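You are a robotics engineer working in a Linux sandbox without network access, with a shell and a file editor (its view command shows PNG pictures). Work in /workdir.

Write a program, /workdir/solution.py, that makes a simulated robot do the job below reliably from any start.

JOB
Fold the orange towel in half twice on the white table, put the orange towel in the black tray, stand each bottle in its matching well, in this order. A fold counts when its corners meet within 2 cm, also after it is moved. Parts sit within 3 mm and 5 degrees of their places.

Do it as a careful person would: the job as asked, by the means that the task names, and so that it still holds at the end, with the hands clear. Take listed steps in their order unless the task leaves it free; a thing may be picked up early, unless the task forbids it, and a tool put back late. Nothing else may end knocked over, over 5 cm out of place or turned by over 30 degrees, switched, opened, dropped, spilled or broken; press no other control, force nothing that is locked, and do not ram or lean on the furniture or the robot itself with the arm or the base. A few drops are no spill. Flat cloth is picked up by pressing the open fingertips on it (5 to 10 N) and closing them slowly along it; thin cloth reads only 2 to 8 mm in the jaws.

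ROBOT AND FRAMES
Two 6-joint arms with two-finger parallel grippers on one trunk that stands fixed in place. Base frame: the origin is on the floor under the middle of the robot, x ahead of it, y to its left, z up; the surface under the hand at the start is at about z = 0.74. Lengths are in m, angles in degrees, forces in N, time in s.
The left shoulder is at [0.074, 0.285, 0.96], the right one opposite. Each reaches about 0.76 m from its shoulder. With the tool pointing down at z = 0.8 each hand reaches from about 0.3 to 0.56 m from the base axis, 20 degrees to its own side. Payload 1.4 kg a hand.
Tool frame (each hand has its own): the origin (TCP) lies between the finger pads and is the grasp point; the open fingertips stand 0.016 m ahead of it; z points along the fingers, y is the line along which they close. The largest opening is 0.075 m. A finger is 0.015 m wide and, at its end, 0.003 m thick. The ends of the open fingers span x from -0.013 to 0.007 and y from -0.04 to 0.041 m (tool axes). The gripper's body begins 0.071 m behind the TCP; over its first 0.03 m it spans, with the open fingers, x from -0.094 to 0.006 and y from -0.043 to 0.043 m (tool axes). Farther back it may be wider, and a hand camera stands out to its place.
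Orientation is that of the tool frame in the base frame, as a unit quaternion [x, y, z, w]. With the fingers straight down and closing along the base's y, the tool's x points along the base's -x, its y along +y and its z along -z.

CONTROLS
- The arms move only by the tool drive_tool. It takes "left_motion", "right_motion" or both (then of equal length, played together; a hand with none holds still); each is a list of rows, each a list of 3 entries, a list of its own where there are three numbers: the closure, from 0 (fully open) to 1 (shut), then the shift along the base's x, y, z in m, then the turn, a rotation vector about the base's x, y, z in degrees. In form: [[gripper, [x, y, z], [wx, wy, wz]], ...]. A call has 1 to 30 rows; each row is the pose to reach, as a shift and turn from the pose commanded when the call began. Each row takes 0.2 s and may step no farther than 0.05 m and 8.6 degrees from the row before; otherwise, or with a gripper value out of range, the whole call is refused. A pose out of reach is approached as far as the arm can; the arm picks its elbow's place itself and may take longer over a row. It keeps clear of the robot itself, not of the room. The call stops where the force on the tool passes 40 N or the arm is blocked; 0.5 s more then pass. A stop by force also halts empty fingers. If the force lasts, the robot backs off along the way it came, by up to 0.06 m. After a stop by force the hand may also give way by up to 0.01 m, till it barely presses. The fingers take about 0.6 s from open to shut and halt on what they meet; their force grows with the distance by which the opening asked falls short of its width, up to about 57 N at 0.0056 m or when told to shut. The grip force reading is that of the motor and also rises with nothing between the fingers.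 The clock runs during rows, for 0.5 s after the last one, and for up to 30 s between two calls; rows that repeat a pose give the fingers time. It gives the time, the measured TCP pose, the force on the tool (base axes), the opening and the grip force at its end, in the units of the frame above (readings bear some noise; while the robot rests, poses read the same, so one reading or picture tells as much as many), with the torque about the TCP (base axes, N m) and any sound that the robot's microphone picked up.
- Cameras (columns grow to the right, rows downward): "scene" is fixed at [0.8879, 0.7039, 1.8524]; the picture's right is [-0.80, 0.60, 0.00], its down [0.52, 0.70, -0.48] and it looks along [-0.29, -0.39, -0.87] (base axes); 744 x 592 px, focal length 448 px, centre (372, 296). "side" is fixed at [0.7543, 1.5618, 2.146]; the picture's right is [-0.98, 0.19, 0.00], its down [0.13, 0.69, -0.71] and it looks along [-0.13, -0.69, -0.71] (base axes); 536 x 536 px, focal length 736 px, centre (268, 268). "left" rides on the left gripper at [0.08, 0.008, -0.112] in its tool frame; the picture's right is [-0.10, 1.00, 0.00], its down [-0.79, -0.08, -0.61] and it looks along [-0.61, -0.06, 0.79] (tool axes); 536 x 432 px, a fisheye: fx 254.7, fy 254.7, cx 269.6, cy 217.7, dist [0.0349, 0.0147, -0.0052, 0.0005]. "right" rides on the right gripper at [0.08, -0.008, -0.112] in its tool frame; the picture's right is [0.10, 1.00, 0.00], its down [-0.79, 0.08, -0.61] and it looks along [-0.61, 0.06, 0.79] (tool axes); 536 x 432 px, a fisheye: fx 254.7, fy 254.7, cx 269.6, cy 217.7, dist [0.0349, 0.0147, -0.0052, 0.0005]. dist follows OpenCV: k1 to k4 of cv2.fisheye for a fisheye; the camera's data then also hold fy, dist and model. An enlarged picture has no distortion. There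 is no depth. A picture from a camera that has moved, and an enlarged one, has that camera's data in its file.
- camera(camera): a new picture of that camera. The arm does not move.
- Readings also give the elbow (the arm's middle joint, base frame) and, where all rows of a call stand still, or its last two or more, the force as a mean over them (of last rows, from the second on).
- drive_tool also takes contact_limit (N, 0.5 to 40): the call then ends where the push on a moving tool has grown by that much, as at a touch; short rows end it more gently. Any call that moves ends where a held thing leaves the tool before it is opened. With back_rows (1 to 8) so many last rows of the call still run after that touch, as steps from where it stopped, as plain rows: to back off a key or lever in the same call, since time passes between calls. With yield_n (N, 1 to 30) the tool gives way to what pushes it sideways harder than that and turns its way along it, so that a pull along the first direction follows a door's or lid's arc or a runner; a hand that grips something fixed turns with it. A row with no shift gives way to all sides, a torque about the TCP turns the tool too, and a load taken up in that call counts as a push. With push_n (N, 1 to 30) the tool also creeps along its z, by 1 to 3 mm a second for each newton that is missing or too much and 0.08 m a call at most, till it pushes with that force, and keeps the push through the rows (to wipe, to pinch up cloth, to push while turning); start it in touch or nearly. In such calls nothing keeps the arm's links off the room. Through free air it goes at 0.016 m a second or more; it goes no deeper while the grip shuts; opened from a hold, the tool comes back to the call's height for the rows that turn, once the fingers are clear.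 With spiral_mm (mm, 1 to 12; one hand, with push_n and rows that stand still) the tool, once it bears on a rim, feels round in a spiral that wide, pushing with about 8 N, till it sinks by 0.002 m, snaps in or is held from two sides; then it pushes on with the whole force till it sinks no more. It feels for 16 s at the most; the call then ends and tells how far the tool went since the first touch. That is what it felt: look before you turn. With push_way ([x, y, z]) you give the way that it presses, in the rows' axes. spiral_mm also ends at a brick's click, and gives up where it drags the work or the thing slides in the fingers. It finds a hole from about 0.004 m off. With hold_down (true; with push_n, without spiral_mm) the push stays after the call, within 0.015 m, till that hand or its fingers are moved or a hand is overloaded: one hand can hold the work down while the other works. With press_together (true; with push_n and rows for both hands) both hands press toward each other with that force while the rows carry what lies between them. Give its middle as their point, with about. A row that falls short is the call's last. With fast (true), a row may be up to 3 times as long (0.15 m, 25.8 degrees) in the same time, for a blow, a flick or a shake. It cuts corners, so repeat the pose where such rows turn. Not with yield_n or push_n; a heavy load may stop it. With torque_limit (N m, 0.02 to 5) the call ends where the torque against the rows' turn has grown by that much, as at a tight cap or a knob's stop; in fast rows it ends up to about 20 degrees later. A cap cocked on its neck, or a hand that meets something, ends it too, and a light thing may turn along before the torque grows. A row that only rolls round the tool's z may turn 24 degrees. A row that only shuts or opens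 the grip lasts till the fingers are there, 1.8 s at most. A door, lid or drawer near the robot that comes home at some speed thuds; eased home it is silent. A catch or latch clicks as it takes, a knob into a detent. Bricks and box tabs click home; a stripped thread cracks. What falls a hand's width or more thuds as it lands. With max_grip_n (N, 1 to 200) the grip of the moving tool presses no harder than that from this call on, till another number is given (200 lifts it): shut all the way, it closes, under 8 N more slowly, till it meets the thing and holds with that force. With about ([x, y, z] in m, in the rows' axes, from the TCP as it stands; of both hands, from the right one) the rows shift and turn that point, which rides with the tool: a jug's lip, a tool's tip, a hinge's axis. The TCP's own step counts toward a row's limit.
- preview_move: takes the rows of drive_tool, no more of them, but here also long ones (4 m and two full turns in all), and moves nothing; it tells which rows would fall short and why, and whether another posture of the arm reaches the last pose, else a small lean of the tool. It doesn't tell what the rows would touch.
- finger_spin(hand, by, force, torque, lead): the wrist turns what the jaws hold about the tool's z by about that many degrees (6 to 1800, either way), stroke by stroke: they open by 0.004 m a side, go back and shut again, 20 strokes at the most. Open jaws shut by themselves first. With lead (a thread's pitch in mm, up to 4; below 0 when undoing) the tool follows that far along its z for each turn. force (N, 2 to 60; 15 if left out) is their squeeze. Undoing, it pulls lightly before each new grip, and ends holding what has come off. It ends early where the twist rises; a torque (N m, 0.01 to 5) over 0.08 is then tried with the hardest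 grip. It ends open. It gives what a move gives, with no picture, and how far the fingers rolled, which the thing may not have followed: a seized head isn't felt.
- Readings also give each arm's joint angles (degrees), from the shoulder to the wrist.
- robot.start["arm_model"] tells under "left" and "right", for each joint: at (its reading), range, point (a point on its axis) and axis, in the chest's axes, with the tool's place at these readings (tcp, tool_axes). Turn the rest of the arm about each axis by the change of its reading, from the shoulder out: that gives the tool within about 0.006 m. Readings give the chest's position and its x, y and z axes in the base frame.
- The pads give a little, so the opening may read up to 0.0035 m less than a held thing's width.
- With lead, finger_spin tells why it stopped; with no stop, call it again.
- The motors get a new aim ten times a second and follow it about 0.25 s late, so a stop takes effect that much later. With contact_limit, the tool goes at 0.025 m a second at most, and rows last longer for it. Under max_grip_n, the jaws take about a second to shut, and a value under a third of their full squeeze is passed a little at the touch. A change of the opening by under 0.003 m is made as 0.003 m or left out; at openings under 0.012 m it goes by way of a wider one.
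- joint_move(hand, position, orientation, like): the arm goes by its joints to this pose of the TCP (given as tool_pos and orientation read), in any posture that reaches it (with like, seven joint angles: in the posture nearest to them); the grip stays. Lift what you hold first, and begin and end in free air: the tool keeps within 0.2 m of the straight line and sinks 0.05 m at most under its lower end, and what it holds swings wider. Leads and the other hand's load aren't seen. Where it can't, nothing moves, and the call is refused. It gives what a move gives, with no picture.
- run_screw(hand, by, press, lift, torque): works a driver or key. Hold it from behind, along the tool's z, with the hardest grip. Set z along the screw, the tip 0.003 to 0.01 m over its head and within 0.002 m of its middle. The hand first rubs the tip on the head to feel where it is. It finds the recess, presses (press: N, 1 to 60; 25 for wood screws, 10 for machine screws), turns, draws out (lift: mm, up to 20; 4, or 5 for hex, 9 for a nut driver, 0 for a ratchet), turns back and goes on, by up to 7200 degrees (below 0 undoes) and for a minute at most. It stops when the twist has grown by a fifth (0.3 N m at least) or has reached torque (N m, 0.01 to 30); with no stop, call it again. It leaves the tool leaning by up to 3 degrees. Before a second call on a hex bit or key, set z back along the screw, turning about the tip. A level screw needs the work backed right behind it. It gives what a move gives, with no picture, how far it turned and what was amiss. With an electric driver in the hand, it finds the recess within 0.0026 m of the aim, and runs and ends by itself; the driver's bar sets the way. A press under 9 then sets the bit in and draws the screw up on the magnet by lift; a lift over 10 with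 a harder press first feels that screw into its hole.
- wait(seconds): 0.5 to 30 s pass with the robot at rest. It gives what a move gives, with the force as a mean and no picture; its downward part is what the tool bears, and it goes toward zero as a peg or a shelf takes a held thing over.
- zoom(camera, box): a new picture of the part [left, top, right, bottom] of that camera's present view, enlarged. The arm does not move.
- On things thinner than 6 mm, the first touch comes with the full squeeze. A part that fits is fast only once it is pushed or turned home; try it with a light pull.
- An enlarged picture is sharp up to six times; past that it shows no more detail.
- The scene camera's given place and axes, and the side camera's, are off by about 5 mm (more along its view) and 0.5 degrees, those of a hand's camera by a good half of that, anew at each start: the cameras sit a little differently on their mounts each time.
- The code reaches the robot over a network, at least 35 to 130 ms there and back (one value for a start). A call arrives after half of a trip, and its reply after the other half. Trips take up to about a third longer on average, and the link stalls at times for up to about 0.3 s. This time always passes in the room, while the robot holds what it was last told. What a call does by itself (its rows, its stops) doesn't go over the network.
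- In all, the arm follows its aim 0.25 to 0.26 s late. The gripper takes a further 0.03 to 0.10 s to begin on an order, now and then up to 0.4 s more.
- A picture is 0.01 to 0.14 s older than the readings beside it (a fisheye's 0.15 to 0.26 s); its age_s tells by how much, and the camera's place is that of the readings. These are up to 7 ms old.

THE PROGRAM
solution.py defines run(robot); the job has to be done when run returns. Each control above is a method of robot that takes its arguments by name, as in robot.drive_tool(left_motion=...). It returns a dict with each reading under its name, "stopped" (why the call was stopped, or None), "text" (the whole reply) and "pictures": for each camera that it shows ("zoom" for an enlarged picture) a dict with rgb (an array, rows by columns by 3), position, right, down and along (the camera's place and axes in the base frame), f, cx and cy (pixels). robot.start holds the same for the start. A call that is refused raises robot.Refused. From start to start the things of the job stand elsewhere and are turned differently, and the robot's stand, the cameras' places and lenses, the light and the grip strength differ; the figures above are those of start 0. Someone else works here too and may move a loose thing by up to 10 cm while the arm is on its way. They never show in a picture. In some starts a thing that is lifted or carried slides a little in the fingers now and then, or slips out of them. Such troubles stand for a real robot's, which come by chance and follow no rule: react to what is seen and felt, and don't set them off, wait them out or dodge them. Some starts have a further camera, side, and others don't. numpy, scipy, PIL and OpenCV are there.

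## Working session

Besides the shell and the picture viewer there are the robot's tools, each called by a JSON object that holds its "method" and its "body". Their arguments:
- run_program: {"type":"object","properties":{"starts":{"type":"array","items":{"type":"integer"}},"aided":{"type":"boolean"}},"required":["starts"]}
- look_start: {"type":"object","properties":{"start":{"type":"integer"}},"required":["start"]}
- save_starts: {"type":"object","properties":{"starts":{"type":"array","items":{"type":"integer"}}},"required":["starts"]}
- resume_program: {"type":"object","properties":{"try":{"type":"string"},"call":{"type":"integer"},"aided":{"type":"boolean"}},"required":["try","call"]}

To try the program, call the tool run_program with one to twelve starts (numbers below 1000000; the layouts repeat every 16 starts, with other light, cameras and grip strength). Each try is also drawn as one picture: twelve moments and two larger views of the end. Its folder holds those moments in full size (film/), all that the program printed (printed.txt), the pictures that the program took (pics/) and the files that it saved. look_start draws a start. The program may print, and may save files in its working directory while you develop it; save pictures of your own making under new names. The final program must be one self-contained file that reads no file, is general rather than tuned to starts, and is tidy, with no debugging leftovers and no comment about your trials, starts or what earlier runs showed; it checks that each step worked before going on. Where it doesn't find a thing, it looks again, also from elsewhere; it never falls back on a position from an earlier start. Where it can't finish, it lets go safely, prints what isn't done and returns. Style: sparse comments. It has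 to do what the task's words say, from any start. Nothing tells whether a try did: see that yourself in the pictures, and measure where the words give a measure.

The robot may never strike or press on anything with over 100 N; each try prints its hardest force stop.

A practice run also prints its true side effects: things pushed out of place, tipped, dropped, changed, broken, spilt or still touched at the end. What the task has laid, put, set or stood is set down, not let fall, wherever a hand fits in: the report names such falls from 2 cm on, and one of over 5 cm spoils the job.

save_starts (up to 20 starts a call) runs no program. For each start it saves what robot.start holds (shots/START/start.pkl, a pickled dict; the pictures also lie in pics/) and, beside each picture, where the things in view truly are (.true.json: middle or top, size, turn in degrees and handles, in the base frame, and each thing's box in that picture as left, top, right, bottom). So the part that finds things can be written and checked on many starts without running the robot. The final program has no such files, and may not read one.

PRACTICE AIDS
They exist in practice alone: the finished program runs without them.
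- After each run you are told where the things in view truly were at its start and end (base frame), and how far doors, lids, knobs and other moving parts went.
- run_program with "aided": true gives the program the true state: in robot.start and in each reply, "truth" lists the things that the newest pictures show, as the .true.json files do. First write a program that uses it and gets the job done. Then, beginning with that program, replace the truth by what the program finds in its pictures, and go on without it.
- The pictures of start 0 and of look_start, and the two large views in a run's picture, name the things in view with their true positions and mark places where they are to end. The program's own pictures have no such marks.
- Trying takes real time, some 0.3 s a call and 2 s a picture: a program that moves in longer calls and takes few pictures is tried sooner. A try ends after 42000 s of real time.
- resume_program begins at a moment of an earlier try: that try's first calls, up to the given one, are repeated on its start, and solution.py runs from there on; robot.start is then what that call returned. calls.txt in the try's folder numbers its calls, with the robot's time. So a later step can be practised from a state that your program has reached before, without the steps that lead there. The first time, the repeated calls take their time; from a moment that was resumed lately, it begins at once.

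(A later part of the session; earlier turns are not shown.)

```bash
cd /workdir; cat src/f_*.py
```

```text
SLACK = [a + b for a in (0, 180) for b in range(-45, 46, 15)]
Hold = namedtuple('Hold', 'inset bite bank opening yaw tilt faces hem beyond')
HOLDS_BY_LAYERS = {1: (Hold(0.024, 0.022, 4, 0.068, 0, -20, ONE_LAYER, 0.039, (-0.002, -0.011)),
                       Hold(0.024, 0.022, 4, 0.068, 0, -20, ONE_LAYER, 0.039, (-0.004, -0.009))),
                   2: (Hold(0.02, 0.018, 22, 0.075, 0, 28, ROLLED, 0.0, (0.003, 0.0)),
                       Hold(0.03, 0.027, 12, 0.072, -180, 28, TWO_LAYERS, 0.05, (0.015, 0.004)))}


def carry(rig, paths, step):
    arrived = rig.together(paths, step)
    if any(arm.width < 0.001 for arm in paths):
        raise Setback('the towel left the fingers')
    if not arrived:
        raise Setback('the arms were held up')


class HeldEdge:
    """The near edge of the towel, held by its two corners and folded away from the robot.

    A loose corner is pinched up into a hem, which uses up some of its length and springs open when it is let go.
    The first fold is laid a little to one side, as its outer layer loses length in the second.
    """

    def __init__(self, rig, tray, right, left, layers):
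        self.rig, self.tray, self.layers, self.corners = rig, tray, layers, {rig.right: right, rig.left: left}
        self.sign, self.holds = {rig.right: 1, rig.left: -1}, dict(zip(self.corners, HOLDS_BY_LAYERS[layers]))
        self.across, self.thick = heading(left.tip - right.tip), 0.005 * layers - 0.001
        self.span, self.slack, self.inset, self.tilt, self.grips = SIDE / layers, 0.006, {}, {}, {}
        for arm, hold in self.holds.items():
            offset = hold.bite * way(self.across - 90) + self.sign[arm] * hold.inset * way(self.across)
            self.grips[arm] = offset, grip_rot(arm, self.corners[arm].tip + offset, self.across + hold.yaw, (0, -10, 10),
                                               leaning(self.across - 90, hold.bank), hold.tilt)
        self.reachable = all(rot is not None for _, rot in self.grips.values())

    def take(self):
        """Grips both corners, notes how far in from the sides the fingers have shut, and gives the edge's middle."""
        left, tips = self.rig.left, []
        left.travel(*left.eased(at(self.corners[left].tip + [0.02, 0.02], TABLE + 0.15), self.grips[left][1]))
        for arm, corner in self.corners.items():
            tip, grip = scoop(arm, corner, *self.grips[arm], self.holds[arm].opening, corner_near, self.holds[arm].faces)
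            self.tilt[arm] = math.degrees(math.asin(arm.rot[:2, 2] @ way(self.across + self.holds[arm].yaw)))
            self.inset[arm] = (grip - tip + self.grips[arm][0]) / 2 @ way(self.across) * self.sign[arm] - 0.002
            tips.append(tip)
        if self.layers == 2:
            self.span = (tips[1] - tips[0]) @ way(self.across)
        LOG('insets', list(self.inset.values()), dist(*tips), self.across, list(self.tilt.values()))
        LOG('snap', self.rig, at(sum(tips) / 2, 0.77), 0.04 + self.span / 2)
        return sum(tips) / 2

    def pose(self, arm, lower, short, height, bank, across):
        """The pose that holds a corner so far short of its lower one, and so high."""
        hold, ahead = self.holds[arm], way(across - 90)
        flap = at((SIDE / 2 - short) * ahead, height)
        point = at(lower - SIDE / 2 * ahead + self.sign[arm] * self.inset[arm] * way(across), arm.floor) + flap - hold.hem * unit(flap)
        return arm.eased(point, leaning(across - 90, bank) @ tool_rot(across + hold.yaw, self.tilt[arm]))

    def move(self, legs, step=0.03):
        carry(self.rig, {arm: [leg[arm] for leg in legs] for arm in self.sign}, step)

    def sweep(self, middle, *legs, across=90):
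        """Moves the edge through legs of (short, height, bank), as measured from the middle of the far edge."""
        self.move([{arm: self.pose(arm, middle - sign * (self.span - self.slack) / 2 * way(across), *leg, across)
                    for arm, sign in self.sign.items()} for leg in legs])

    def lower_corners(self, middle):
        """The free corners as each hand sees its own, and the heading of their edge; None if they lie badly."""
        lower = {}
        for arm, sign in self.sign.items():
            guess, out = middle - [0, sign * self.span / 2], way(-45 * sign)
            shape = Shape.find(arm.look(), guess, 0.15, arm.floor + self.thick)
            good = [c.tip for c in (shape.corners + [shape.extreme(out)] if shape else [])
                    if (c.clean > 0.4 or self.layers > 1) and c.out @ out > 0.85 and dist(c.tip, guess) < 0.08]
            LOG('lower', arm.hand, guess, shape and [(c.tip, c.clean) for c in shape.corners if dist(c.tip, guess) < 0.09])
            if not good:
                return None
            lower[arm] = max(good, key=lambda tip: tip @ out)
        edge = lower[self.rig.left] - lower[self.rig.right]
        LOG('edge', np.linalg.norm(edge), heading(edge))
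        return (lower, heading(edge)) if abs(np.linalg.norm(edge) - self.span) < 0.02 * self.layers and abs(heading(edge) - 90) < 10 * self.layers else None

    def land(self, lower, across):
        """Sets the held corners down on the free ones, along a path that brings the fold no farther than its place."""
        sag, ahead = {arm: np.zeros(3) for arm in lower}, way(across - 90)

        def over(short, height):
            slack = np.array([0, max(0, self.span - dist(*lower.values()))]) / 2
            return {arm: self.pose(arm, tip + (self.holds[arm].beyond - self.sign[arm] * slack) @ way([across - 90, across]) + sag[arm][:2],
                                   short, height + 1.5 * self.thick + sag[arm][2], -30, across) for arm, tip in lower.items()}

        for legs in ([(0.085, 0.104)], [(0.064, 0.099), (0.043, 0.069), (0.03, 0.044)]):
            self.move([over(*leg) for leg in legs], 0.015)
            sag = {arm: arm.aim - arm.pos for arm in lower}
        for arm, sign in self.sign.items():
            view = self.tray.hide_wells(arm.look()) if arm is self.rig.right else arm.look()
            seen = corner_near(view, lower[arm], way(across - 90 - 45 * sign), arm.floor + self.holds[arm].faces, 0.025)
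            LOG('lower', arm.hand, None if seen is None else 1000 * (seen - lower[arm]), 1000 * (arm.aim - arm.pos))
            lower[arm] = lower[arm] if seen is None else seen
        self.move([over(0.019, 0.024), over(0.011, 0.012)], 0.01)
        LOG('tips', [(1000 * (arm.tips - at(tip, arm.floor)), round(arm.width, 4), round(math.degrees(math.asin(arm.rot[:2, 2] @ ahead))), round(self.tilt[arm])) for arm, tip in lower.items()])
        LOG('snap', self.rig, at(sum(lower.values()) / 2 - 0.08 * ahead, 0.77), 0.05 + self.span / 2)
        self.unroll({arm: tip + sag[arm][:2] for arm, tip in lower.items() if self.holds[arm].hem}, across, sag)
        for arm in lower:
            if not self.holds[arm].hem:
                arm.open(0.018 + self.thick, 4)
                arm.follow([arm.eased(arm.aim + at(out * ahead, rise), arm.aim_rot, about=np.zeros(3))
                            for out, rise in ((0.019, 0.012), (0.026, 0.06))], 0.02)
        LOG('snap', self.rig, at(sum(lower.values()) / 2 - 0.08 * ahead, 0.77), 0.05 + self.span / 2)

    def unroll(self, lower, across, sag):
        """Lets go so that the nearer finger flips the hem open."""
        ahead, width = way(across - 90), 0.04

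        def pose(arm, short, height):
            hold = self.holds[arm]
            rot, inward = tool_rot(across + hold.yaw, self.tilt[arm]), hold.beyond[1] + self.sign[arm] * self.inset[arm]
            point = at(lower[arm] - short * ahead + inward * way(across), arm.floor + 0.01 * (self.layers - 1) + height + sag[arm][2])
            return arm.eased(point, rot, about=TIPS - np.sign(rot[:2, 1] @ ahead) * np.array([0, width / 2, 0]))

        LOG('side', self.rig)
        for arm in lower:
            arm.grip = np.linspace(1, closure(width), 6)
        self.rig.play({arm: arm.steps([pose(arm, 0.066, 0.018)], count=4) + [pose(arm, 0.066, 0.018)] * 3 for arm in lower}, max_grip_n=200)
        LOG('side', self.rig)
        legs = (0.058, 0.019), (0.043, 0.026), (0.025, 0.031), (0.005, 0.031), (0.0, 0.06)
        self.rig.together({arm: [pose(arm, *leg) for leg in legs] for arm in lower}, 0.01)
        LOG('side', self.rig)

    def smooth(self, lower, across):
        """Strokes out the kinks that the fingers have left in the corners."""
        top = 2 * self.thick
        legs = [(0.045, top + 0.06), (0.045, top + 0.01), (0.012, top + 0.005), (0.012, top / 2 - 0.012), (0.012, top / 2 - 0.012), (0.012, top + 0.1)]
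        for arm in lower:
            arm.grip = 1.0
        self.rig.together({arm: [arm.eased(at(tip + np.array([-short, 0.02 * self.sign[arm]]) @ way([across - 90, across]), arm.floor + height),
                                           tool_rot(across + self.holds[arm].yaw, self.tilt[arm])) for short, height in legs]
                           for arm, tip in lower.items()}, 0.015)
        for arm in lower:
            arm.grip = 0.0
        LOG('side', self.rig)

    def shake_out(self, end):
        """Hangs the towel up, so that what is tucked in falls out, and lays it down brushing the table so that the far edge trails."""
        self.sweep(end, (0.05, 0.28, 0), (-0.05, 0.385, 0))
        self.rig.wait()
        LOG('snap', self.rig, at(end, 0.93), 0.28)
        LOG('hands', [1000 * arm.tips for arm in self.sign])
        self.sweep(end, (-0.03, 0.352, 0), (0.06, 0.338, 0), (0.095, 0.3, 0), (0.135, 0.25, 0))

    def fold(self, end, flat=True):
        """Draws the towel in till the middle of its far edge lies here, and folds the near half onto the far one."""
        self.sweep(self.take() + SIDE * way(self.across - 90), (SIDE - 0.015, 0.06, 15), across=self.across)
        self.sweep(end, (0.15, 0.16, 12), (0.165, 0.24, 5))
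        for attempt in range(4 if self.layers == 1 else 1):
            if attempt or not flat:
                self.shake_out(end)
            LOG('snap', self.rig, at(end - [0.08, 0], 0.83), 0.1 + self.span / 2)
            self.sweep(end, (0.175, 0.185, 0), (0.125, 0.128, -15) if self.layers == 1 else (0.112, 0.116, -15))
            lower = self.lower_corners(end)
            if lower:
                self.land(*lower)
                return self.smooth(*lower)
        raise Setback('the towel did not lie down straight')


class TowelJob:
    """Spreads the towel beside the tray, folds it twice and lays it in the tray."""

    def __init__(self, rig, tray):
        self.rig, self.tray = rig, tray
        self.brink = tray.middle[0] - TRAY_HALF[0] - 0.01
        self.low = np.array([max(self.brink + 0.04, 0.31), tray.middle[1] + TRAY_HALF[1] + 0.05])
        self.middle, self.folds, self.doubled, self.hoists, self.loose = self.low + SIDE / 2, 0, False, 0, 45

    def survey(self, half=0.2):
        """Looks at the towel from above; again if it was seen only in part or at a slant, or not at all."""
        shape, points = None, self.middle + box_rim(np.array([half, half]), 3)
        for shift in ([0, 0], [0.15, 0], [0, 0.2], [0, -0.25], [0.2, 0.2]):
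            view, first = self.rig.left.overlook(at(points, TABLE)), shape is None
            shape = Shape.find(view, points.mean(0)) or shape
            if shape is None:
                points = self.low + SIDE / 2 + shift + box_rim(np.array([0.2, 0.2]), 3)
            elif first and shape.area > 0.75 * SIDE ** 2 and any(c.clean < 0.3 and shape.masked(c.tip) for c in shape.quad.values()):
                points = np.concatenate([tip + box_rim(np.array([0.02, 0.02]), 1) for tip in shape.oblong()[0]])
            elif first and (shape.hidden.mean() > 0.15 or shape.hidden[shape.rim[:, 0] < shape.middle[0]].any()
                            or shape.area < 0.065 and dist(view.pos[:2], shape.middle) > 0.16):
                points = (shape.rim + unit(shape.rim - shape.middle) * (0.06 * shape.hidden[:, None] + 0.01))[::15]
            else:
                break
        if shape is None:
            raise Setback('the towel is not to be seen')
        self.middle = shape.middle
        LOG('shape', shape)
        return shape

    def ready(self, shape):
        """Whether the towel lies flat with its near corners where the hands can take them."""
        right, left, base = shape.quad['NR'], shape.quad['NL'], self.rig.right.kin.base
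        return (shape.flat and abs(heading(left.tip - right.tip) - 90) < 22 and right.tip[1] > self.low[1] - 0.042
                and min(right.tip[0], left.tip[0]) > max(self.brink, 0.275)
                and dist(right.tip, base) < 0.572 and HeldEdge(self.rig, self.tray, right, left, 1).reachable)

    def tip_rot(self, corner):
        return grip_rot(self.rig.left, corner.tip, heading(corner.out), SLACK)

    def unfurling(self, shape, pulled):
        """Corners worth dragging while the towel is rumpled, each with its goal, the best first."""
        corners = dict(shape.quad, L=shape.extreme(way(90)))
        goals = {'NR': [0, 0.035], 'NL': [0.02, 0.51], 'FL': [0.36, 0.5], 'FR': [SIDE + 0.03, 0.02], 'L': [0.28, 0.52]}
        if not pulled and shape.area < 0.5 * SIDE ** 2:
            wishes = [('L', 0.1)]
        elif corners['NR'].clean < 0.3:
            wishes = [('FL', 0.09), ('NR', 0.05)]
        elif corners['NL'].clean < 0.3:
            wishes = [('NR', 0.14), ('FR', 0.09), ('NL', 0.06)]
        else:
            wishes = [('NR', 0.06), ('FR', 0.09), ('NL', 0.12)]
        spent = pulled[-2:] if set(pulled[-2:]) in ({'NR', 'FL'}, {'NL', 'FR'}) else pulled[-1:]
        for name, least in wishes + [(name, 0.04) for name in ('FL', 'FR', 'NR', 'NL', 'L')]:
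            corner, goal = corners[name], self.low + goals[name]
            if name not in spent and dist(goal, corner.tip) > least and unit(goal - corner.tip) @ corner.out > -0.2:
                yield name, corner, goal

    def tautening(self, shape, pulled, choosy):
        """As unfurling, for a towel that is nearly flat; it is drawn only about along a diagonal, as any other pull pleats it."""
        corners, pulls = shape.quad, []
        across = dict(zip(corners, np.roll([c.tip for c in corners.values()], 2, 0)))
        lacks = {name: SIDE * 2 ** 0.5 - 0.015 - dist(c.tip, across[name]) for name, c in corners.items()}
        for name, corner in corners.items():
            if corner.clean > 0.25 and not (choosy and (name in pulled[-1:] or not shape.flat and lacks[name] < max(lacks.values()) - 0.008)):
                out = unit(corner.tip - across[name])
                place = self.low + [0.005, -0.008] + SIDE / 2 * (1 + 2 ** 0.5 * way(DIAGONALS[name]))
                along = max((place - corner.tip) @ out, 0.03 if shape.flat else 0.035 + max(lacks[name], 0.01) * 0.8 + 0.005 * max(0, len(pulled) - 5))
                aside = np.clip((place - corner.tip) @ way(heading(out) + 90), -0.7 * along, 0.7 * along)
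                goal = corner.tip + along * out + aside * way(heading(out) + 90)
                pulls.append((dist(goal, place) + 0.05 * pulled[-4:].count(name), name, corner, goal))
        return [pull[1:] for pull in sorted(pulls, key=lambda pull: pull[0])]

    def next_pull(self, shape, pulled):
        """The corner to drag next and where to; dragging unfurls whatever trails behind."""
        base = self.rig.left.kin.base
        nearly = shape.area > 0.78 * SIDE ** 2 and sum(c.clean > 0.25 for c in shape.quad.values()) > 1
        pulls = self.tautening(shape, pulled, True) + self.tautening(shape, pulled, False) if nearly else []
        for name, corner, goal in itertools.chain(pulls, self.unfurling(shape, pulled)):
            goal = base + unit(goal - base) * min(dist(goal, base), 0.7)
            if (corner.tip[0] > max(self.brink - 0.005, 0.22) and goal[0] > max(self.brink + 0.01, 0.26) and self.tray.gap(goal) > 0.015
                    and self.tip_rot(corner) is not None):
                LOG('pull', (0.0, name, corner, goal))
                return name, corner, goal
        return 'C', Corner(shape.middle, way(0), 0.0, 180.0), self.low + SIDE / 2

    def drag(self, corner, goal, misses):
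        arm, rot = self.rig.left, self.tip_rot(corner)
        inset, *how = (0.015, 0.06, tip_near, 0.007) if corner.clean > 0.6 and not misses else (0.03 + 0.01 * min(misses, 3), 0.07, None, 1)
        pinch(arm, corner, -corner.out * inset, rot, *how)
        yaw = heading(-rot[:, 0])
        spin = np.clip(wrap(heading(goal - self.low - SIDE / 2) - heading(corner.out)), -45, 45)
        spin = wrap(np.clip(wrap(yaw + spin - arm.radial(goal)), -90, 90) + arm.radial(goal) - yaw)
        start, end = arm.tips[:2], goal - way(heading(corner.out) + spin) * inset
        path = [arm.eased(at(start + (end - start) * t, arm.floor + 0.03), turn(UP, spin * t) @ rot) for t in (0.25, 0.5, 0.75, 1)]
        arm.follow(path + [arm.eased(at(end, arm.floor + 0.012), path[-1][1])], 0.03)
        let_go(arm)

    def untuck(self, shape, name):
        """Lifts the edge where a corner is turned under, and sets it down moving inward, so that the corner trails out."""
        arm, missing = self.rig.left, shape.neighbour(name, 1) + shape.neighbour(name, 3) - shape.neighbour(name, 2)
        near = shape.rim[np.linalg.norm(shape.rim - missing, axis=1).argmin()]
        out, depth = unit(missing - near), float(np.clip(dist(missing, near), 0.04, 0.09))
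        side = way(heading(out) + 90)
        edge = Corner(near + side * np.clip(0.2 * (shape.middle - near) @ side, -0.02, 0.02), out, 0.0, 180.0)
        LOG('pull', (0.0, 'untuck', edge, missing))
        rots = (grip_rot(arm, edge.tip, heading(side), (0, 180, -15, 15, 165, 195), leaning(heading(-out), bank)) for bank in (22, 12, 4))
        rot = next((rot for rot in rots if rot is not None), None)
        grip = pinch(arm, edge, -0.018 * out, rot, MAX_OPEN, edge_near, 0.005, ROLLED)[1]
        legs = (0.015, 0.045), (0.045, depth + 0.035), (0.05, depth - 0.012), (0.035 - 0.6 * depth, depth / 2 - 0.004), (0.015 - depth, 0.012)
        for group in (legs[:2], legs[2:]):
            arm.follow([arm.eased(at(grip + far * out, arm.floor + height), rot) for far, height in group], 0.015)
            LOG('snap', self.rig, at(grip, 0.78), 0.1)
        let_go(arm)
        LOG('snap', self.rig, at(grip, 0.78), 0.1)

    def hoist(self, shape):
        """Hangs the towel from a point of its rim, so that its layers fall apart, and lays it down trailing."""
        arm = self.rig.left
        corners = [shape.extreme(way(out)) for out in np.roll((225, 135, 315, 45), -self.hoists)]
        corners = [corner for corner in corners if corner.tip[0] > max(self.brink, 0.2) and self.tip_rot(corner) is not None]
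        corner = (corners or [Corner(shape.middle, way(0), 0.0, 180.0)])[0]
        self.hoists += 1
        LOG('pull', (0.0, 'hoist', corner, self.low))
        pinch(arm, corner, -0.025 * corner.out, self.tip_rot(corner), 0.07, None, 1)
        rot, legs = arm.aim_rot, [(0.12, 0.2, 0.3), (0.25, 0.27, 0.47), (0.25, 0.27, 0.47)]
        carry(self.rig, {arm: [arm.eased(at(self.low + leg[:2], TABLE + leg[2]), rot) for leg in legs]}, 0.035)
        LOG('snap', self.rig, at(self.low + [0.25, 0.27], 0.98), 0.3)
        legs = [(0.23, 0.26, 0.39), (0.16, 0.2, 0.27), (0.08, 0.12, 0.13), (0.03, 0.06, 0.035), (0.02, 0.05, 0.015)]
        arm.follow([arm.eased(at(self.low + leg[:2], arm.floor + leg[2]), rot) for leg in legs], 0.03)
        let_go(arm)
        self.middle = self.low + 0.18

    def spread(self):
        pulled, misses, short = [], 0, dict.fromkeys(DIAGONALS, 0)
        for _ in range(36):
            shape = self.survey(0.21 if pulled or self.hoists else 0.15)
            if self.ready(shape):
                return shape.quad['NR'], shape.quad['NL']
            ends = next((pair for pair in (('NR', 'FL'), ('NL', 'FR')) if pulled and pulled[-1] in pair), ())
            for end in ends:
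                short[end] = (short[end] + 1) * (shape.area > 0.75 * SIDE ** 2 and shape.lack(end, 2) > 0.028)
            name, corner, goal = self.next_pull(shape, pulled)
            try:
                if self.doubled or len(pulled) > (18 if shape.area > 0.55 * SIDE ** 2 else 6):
                    self.hoist(shape)
                    self.doubled, pulled = False, []
                elif ends and short[ends[0]] > 1:
                    short.update(dict.fromkeys(ends, 0))
                    pulled.append('C')
                    self.untuck(shape, max(ends, key=lambda end: shape.lack(end, 1) + shape.lack(end, 3)))
                else:
                    self.drag(corner, goal, misses)
                    pulled.append(name)
                misses = 0
            except Setback as setback:
                LOG('setback', setback)
                let_go(self.rig.left)
                pulled, misses = pulled + [name] * (misses > 0), misses + 1
        raise Setback('the towel would not lie flat')

    def fold_across(self):
        right, left = self.spread()
        LOG('stage', 'fold1')
        self.fold(HeldEdge(self.rig, self.tray, right, left, 1), max(self.brink + 0.17, 0.42))

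    def fold(self, edge, far, flat=True):
        end = np.array([far, self.low[1] + edge.span / 2])
        edge.fold(end, flat)
        self.rig.right.park()
        self.middle, self.doubled = end - [SIDE / 4, 0], True

    def measure(self, length):
        """The outline and its rectangle, if the towel lies as a rectangle of this length and half a side wide."""
        shape = self.survey(length / 3 + 0.05)
        box, full = shape.oblong()
        size = sorted([dist(box[0], box[1]), dist(box[0], box[3])])
        self.along = wrap(heading(max(box[1] - box[0], box[3] - box[0], key=np.linalg.norm)) + 45, 180) - 45
        LOG('oblong', size, full, heading(box[1] - box[0]))
        LOG('snap', self.rig, at(shape.middle, 0.75), length * 0.65)
        if abs(size[1] - length) > 0.04 or abs(size[0] - SIDE / 2) > 0.035 or full < 0.8:
            self.folds = 1 if abs(size[1] - SIDE) < 0.04 and abs(size[0] - SIDE / 2) < 0.035 and full > 0.8 else 0
            raise Setback('the fold came out crooked')
        return shape, box

    def slide(self, start, goal, spin):
        """Presses the open fingers on the middle of the folded towel and moves it over the table, turning it by spin."""
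        arm = self.rig.left
        yaw = min(self.along + np.array([-270, -90, 90, 270]), key=lambda a: max(abs(a - arm.radial(start)), abs(a + spin - arm.radial(goal(1)))))
        pose = lambda xy, z, share: arm.eased(at(xy, z), tool_rot(yaw + spin * share), 22)
        arm.travel(*pose(start, TABLE + 0.06, 0), MAX_OPEN)
        sag = (arm.aim - arm.pos)[:2]
        arm.follow([pose(start + sag, z, 0) for z in (TABLE + 0.035, TABLE - 0.006)], 0.008)
        LOG('press', 1000 * (arm.tips - at(start, TABLE)), rig_force(arm))
        shares = np.linspace(0, 1, 5 + int(abs(spin) / 6))[1:]
        arm.follow([pose(start + (goal(t) - start) * min(1, 2 * t) + sag, TABLE - 0.006, t) for t in shares], 0.015)
        arm.shift(UP * 0.06)
        self.middle = goal(1)

    def swivel(self, box):
        """Turns the strip till it points away from the robot."""
        along = self.along
        goal = lambda t: np.array([0.355 + SIDE / 2, self.low[1] + np.abs(way(along * (1 - t))) @ [SIDE / 4, SIDE / 2 + 0.02]])
        self.slide(box.mean(0), goal, -along - np.clip(along / 4, -9, 9))

    def fold_along(self):
        for _ in range(4):
            shape, box = self.measure(SIDE)
            across = heading(box[1] - box[0])
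            if dist(box[0], box[1]) < dist(box[0], box[3]) and abs(across - 90) < 15 and box[:2, 0].min() > 0.32:
                edge = HeldEdge(self.rig, self.tray, shape.extreme(way(across + 135)), shape.extreme(way(across + 45)), 2)
                if edge.reachable:
                    LOG('stage', 'take2')
                    return self.fold(edge, max(self.brink + 0.15, 0.41))
            self.swivel(box)
        raise Setback('the strip could not be turned')

    def line_up(self):
        """Brings the folded towel before the tray's side with its loose corners pointing into the tray, and gives these."""
        base, wanted = self.rig.right.kin.base, heading(self.tray.rot[:, 0]) + 222
        places = [self.tray.place(x, TRAY_HALF[1] + 0.05 + SIDE / 4)[:2] for x in np.arange(0.06, 0.14, 0.01)]
        place = max(places, key=lambda p: -abs(dist(p, base) - 0.72))
        for left in range(4, -1, -1):
            shape, box = self.measure(SIDE / 2)
            middle = box.mean(0)
            self.loose = heading(max(box - middle, key=lambda v: v @ way(self.loose)))
            spin = wrap(wanted - self.loose)
            if abs(spin) < 8 and dist(middle, place) < 0.02 or not left:
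                return shape.extreme(way(self.loose))
            goal = lambda t: place + [0, 0.015 * (abs(spin) * (1 - t) > 25)] + 0.006 * unit(place - middle)
            spin = np.clip(spin, -110, 110)
            self.loose += spin
            self.slide(middle, goal, spin + np.clip(spin / 4, -9, 9))

    def stow(self):
        """Pinches the four loose corners together, so that they cannot part, and draws the towel over the wells into the tray."""
        arm, corner = self.rig.right, self.line_up()
        self.rig.left.park()
        yaw, offset = self.loose - 180, -0.025 * corner.out
        start = scoop(arm, corner, offset, grip_rot(arm, corner.tip + offset, yaw, least=0), MAX_OPEN, tip_near, ROLLED + 0.003)[1]
        pose = lambda x, y, z, tilt=-13: arm.eased(at(self.tray.place(x, y), arm.floor + z), tool_rot(yaw, tilt))
        x, y = (at(start, 0) - self.tray.middle) @ self.tray.rot[:, :2]
        LOG('snap', self.rig, at(start + 0.05, 0.77), 0.15)
        carry(self.rig, {arm: [pose(x, y, 0.05, 0), pose(0.06, 0.13, 0.08, 0), pose(0.05, 0.07, 0.08, 0), pose(0.03, 0, 0.075, 0)]}, 0.02)
        LOG('snap', self.rig, at(arm.tips[:2] + 0.05, 0.78), 0.16)
        carry(self.rig, {arm: [pose(0, -0.06, 0.065, -6), pose(-0.04, -0.1, 0.045), pose(-0.058, -0.118, 0.016)]}, 0.02)
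        LOG('snap', self.rig, at(arm.tips[:2] + 0.05, 0.78), 0.16)
        arm.open(0.045, 4, max_grip_n=200)
        arm.follow([pose(-0.058, -0.118, 0.075)], 0.02)
        LOG('snap', self.rig, self.tray.place(-0.03, -0.09), 0.1)
        arm.grip = 1.0
        arm.follow([pose(-0.035, -0.095, z) for z in (0.075, 0.035)] + [pose(-0.06, -0.12, z) for z in (0.024, 0.003, 0.003, 0.12)], 0.012)
        self.tray = find_tray(arm, self.tray)
        shape = Shape.find(arm.look(), self.tray.middle, 0.3, TABLE + 0.015)
        LOG('snap', self.rig, self.tray.place(0, BAY), 0.16)
        if shape is None:
            raise Setback('the towel is not in the tray')
        local = (at(shape.rim, 0) - self.tray.middle) @ self.tray.rot[:, :2] - [0, BAY]
        LOG('stowed', 1000 * local.min(0), 1000 * local.max(0), shape.area / SIDE ** 2, shape.oblong()[1])
        if (np.abs(local) > BAY_HALF + 0.008).any():
            raise Setback('the towel hangs out of the tray')

    def lay_off(self):
        """Frees both hands after a setback; what they still hold is drawn out along the table, not dropped."""
        rig = self.rig
        for arm in (rig.right, rig.left):
            if arm.grip < 0.9 or arm.width < 0.001:
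                let_go(arm)
                arm.park()
        homes = {rig.right: self.low, rig.left: self.low + [0, SIDE / (1 + self.folds)]}
        holding = [arm for arm in homes if arm.grip > 0.9]
        if holding and self.folds < 2:
            legs = [(0.2, 0.3), (0.17, 0.17), (0, 0.06), (0, 0.015)] if max(arm.pos[2] for arm in holding) > TABLE + 0.1 else [(0, 0.015)]
            rig.together({arm: [arm.eased(at(homes[arm] + [x, 0], arm.floor + z), arm.aim_rot) for x, z in legs] for arm in holding})
        for arm in holding:
            arm.follow([(arm.aim + UP * (arm.floor + 0.02 + RIM * (self.tray.gap(arm.tips) < 0.02) - arm.tips[2]), arm.aim_rot)], 0.02)
            let_go(arm)
            arm.park()

    def work(self):
        """Folds and stows the towel, going back a step where one has failed; tells whether it lies in the tray."""
        for _ in range(6):
            try:
                for self.folds, step in list(enumerate((self.fold_across, self.fold_along, self.stow)))[self.folds:]:
                    LOG('stage', step.__name__)
                    step()
                return True
            except Setback as setback:
                LOG('setback', setback)
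                self.lay_off()
        return False
```

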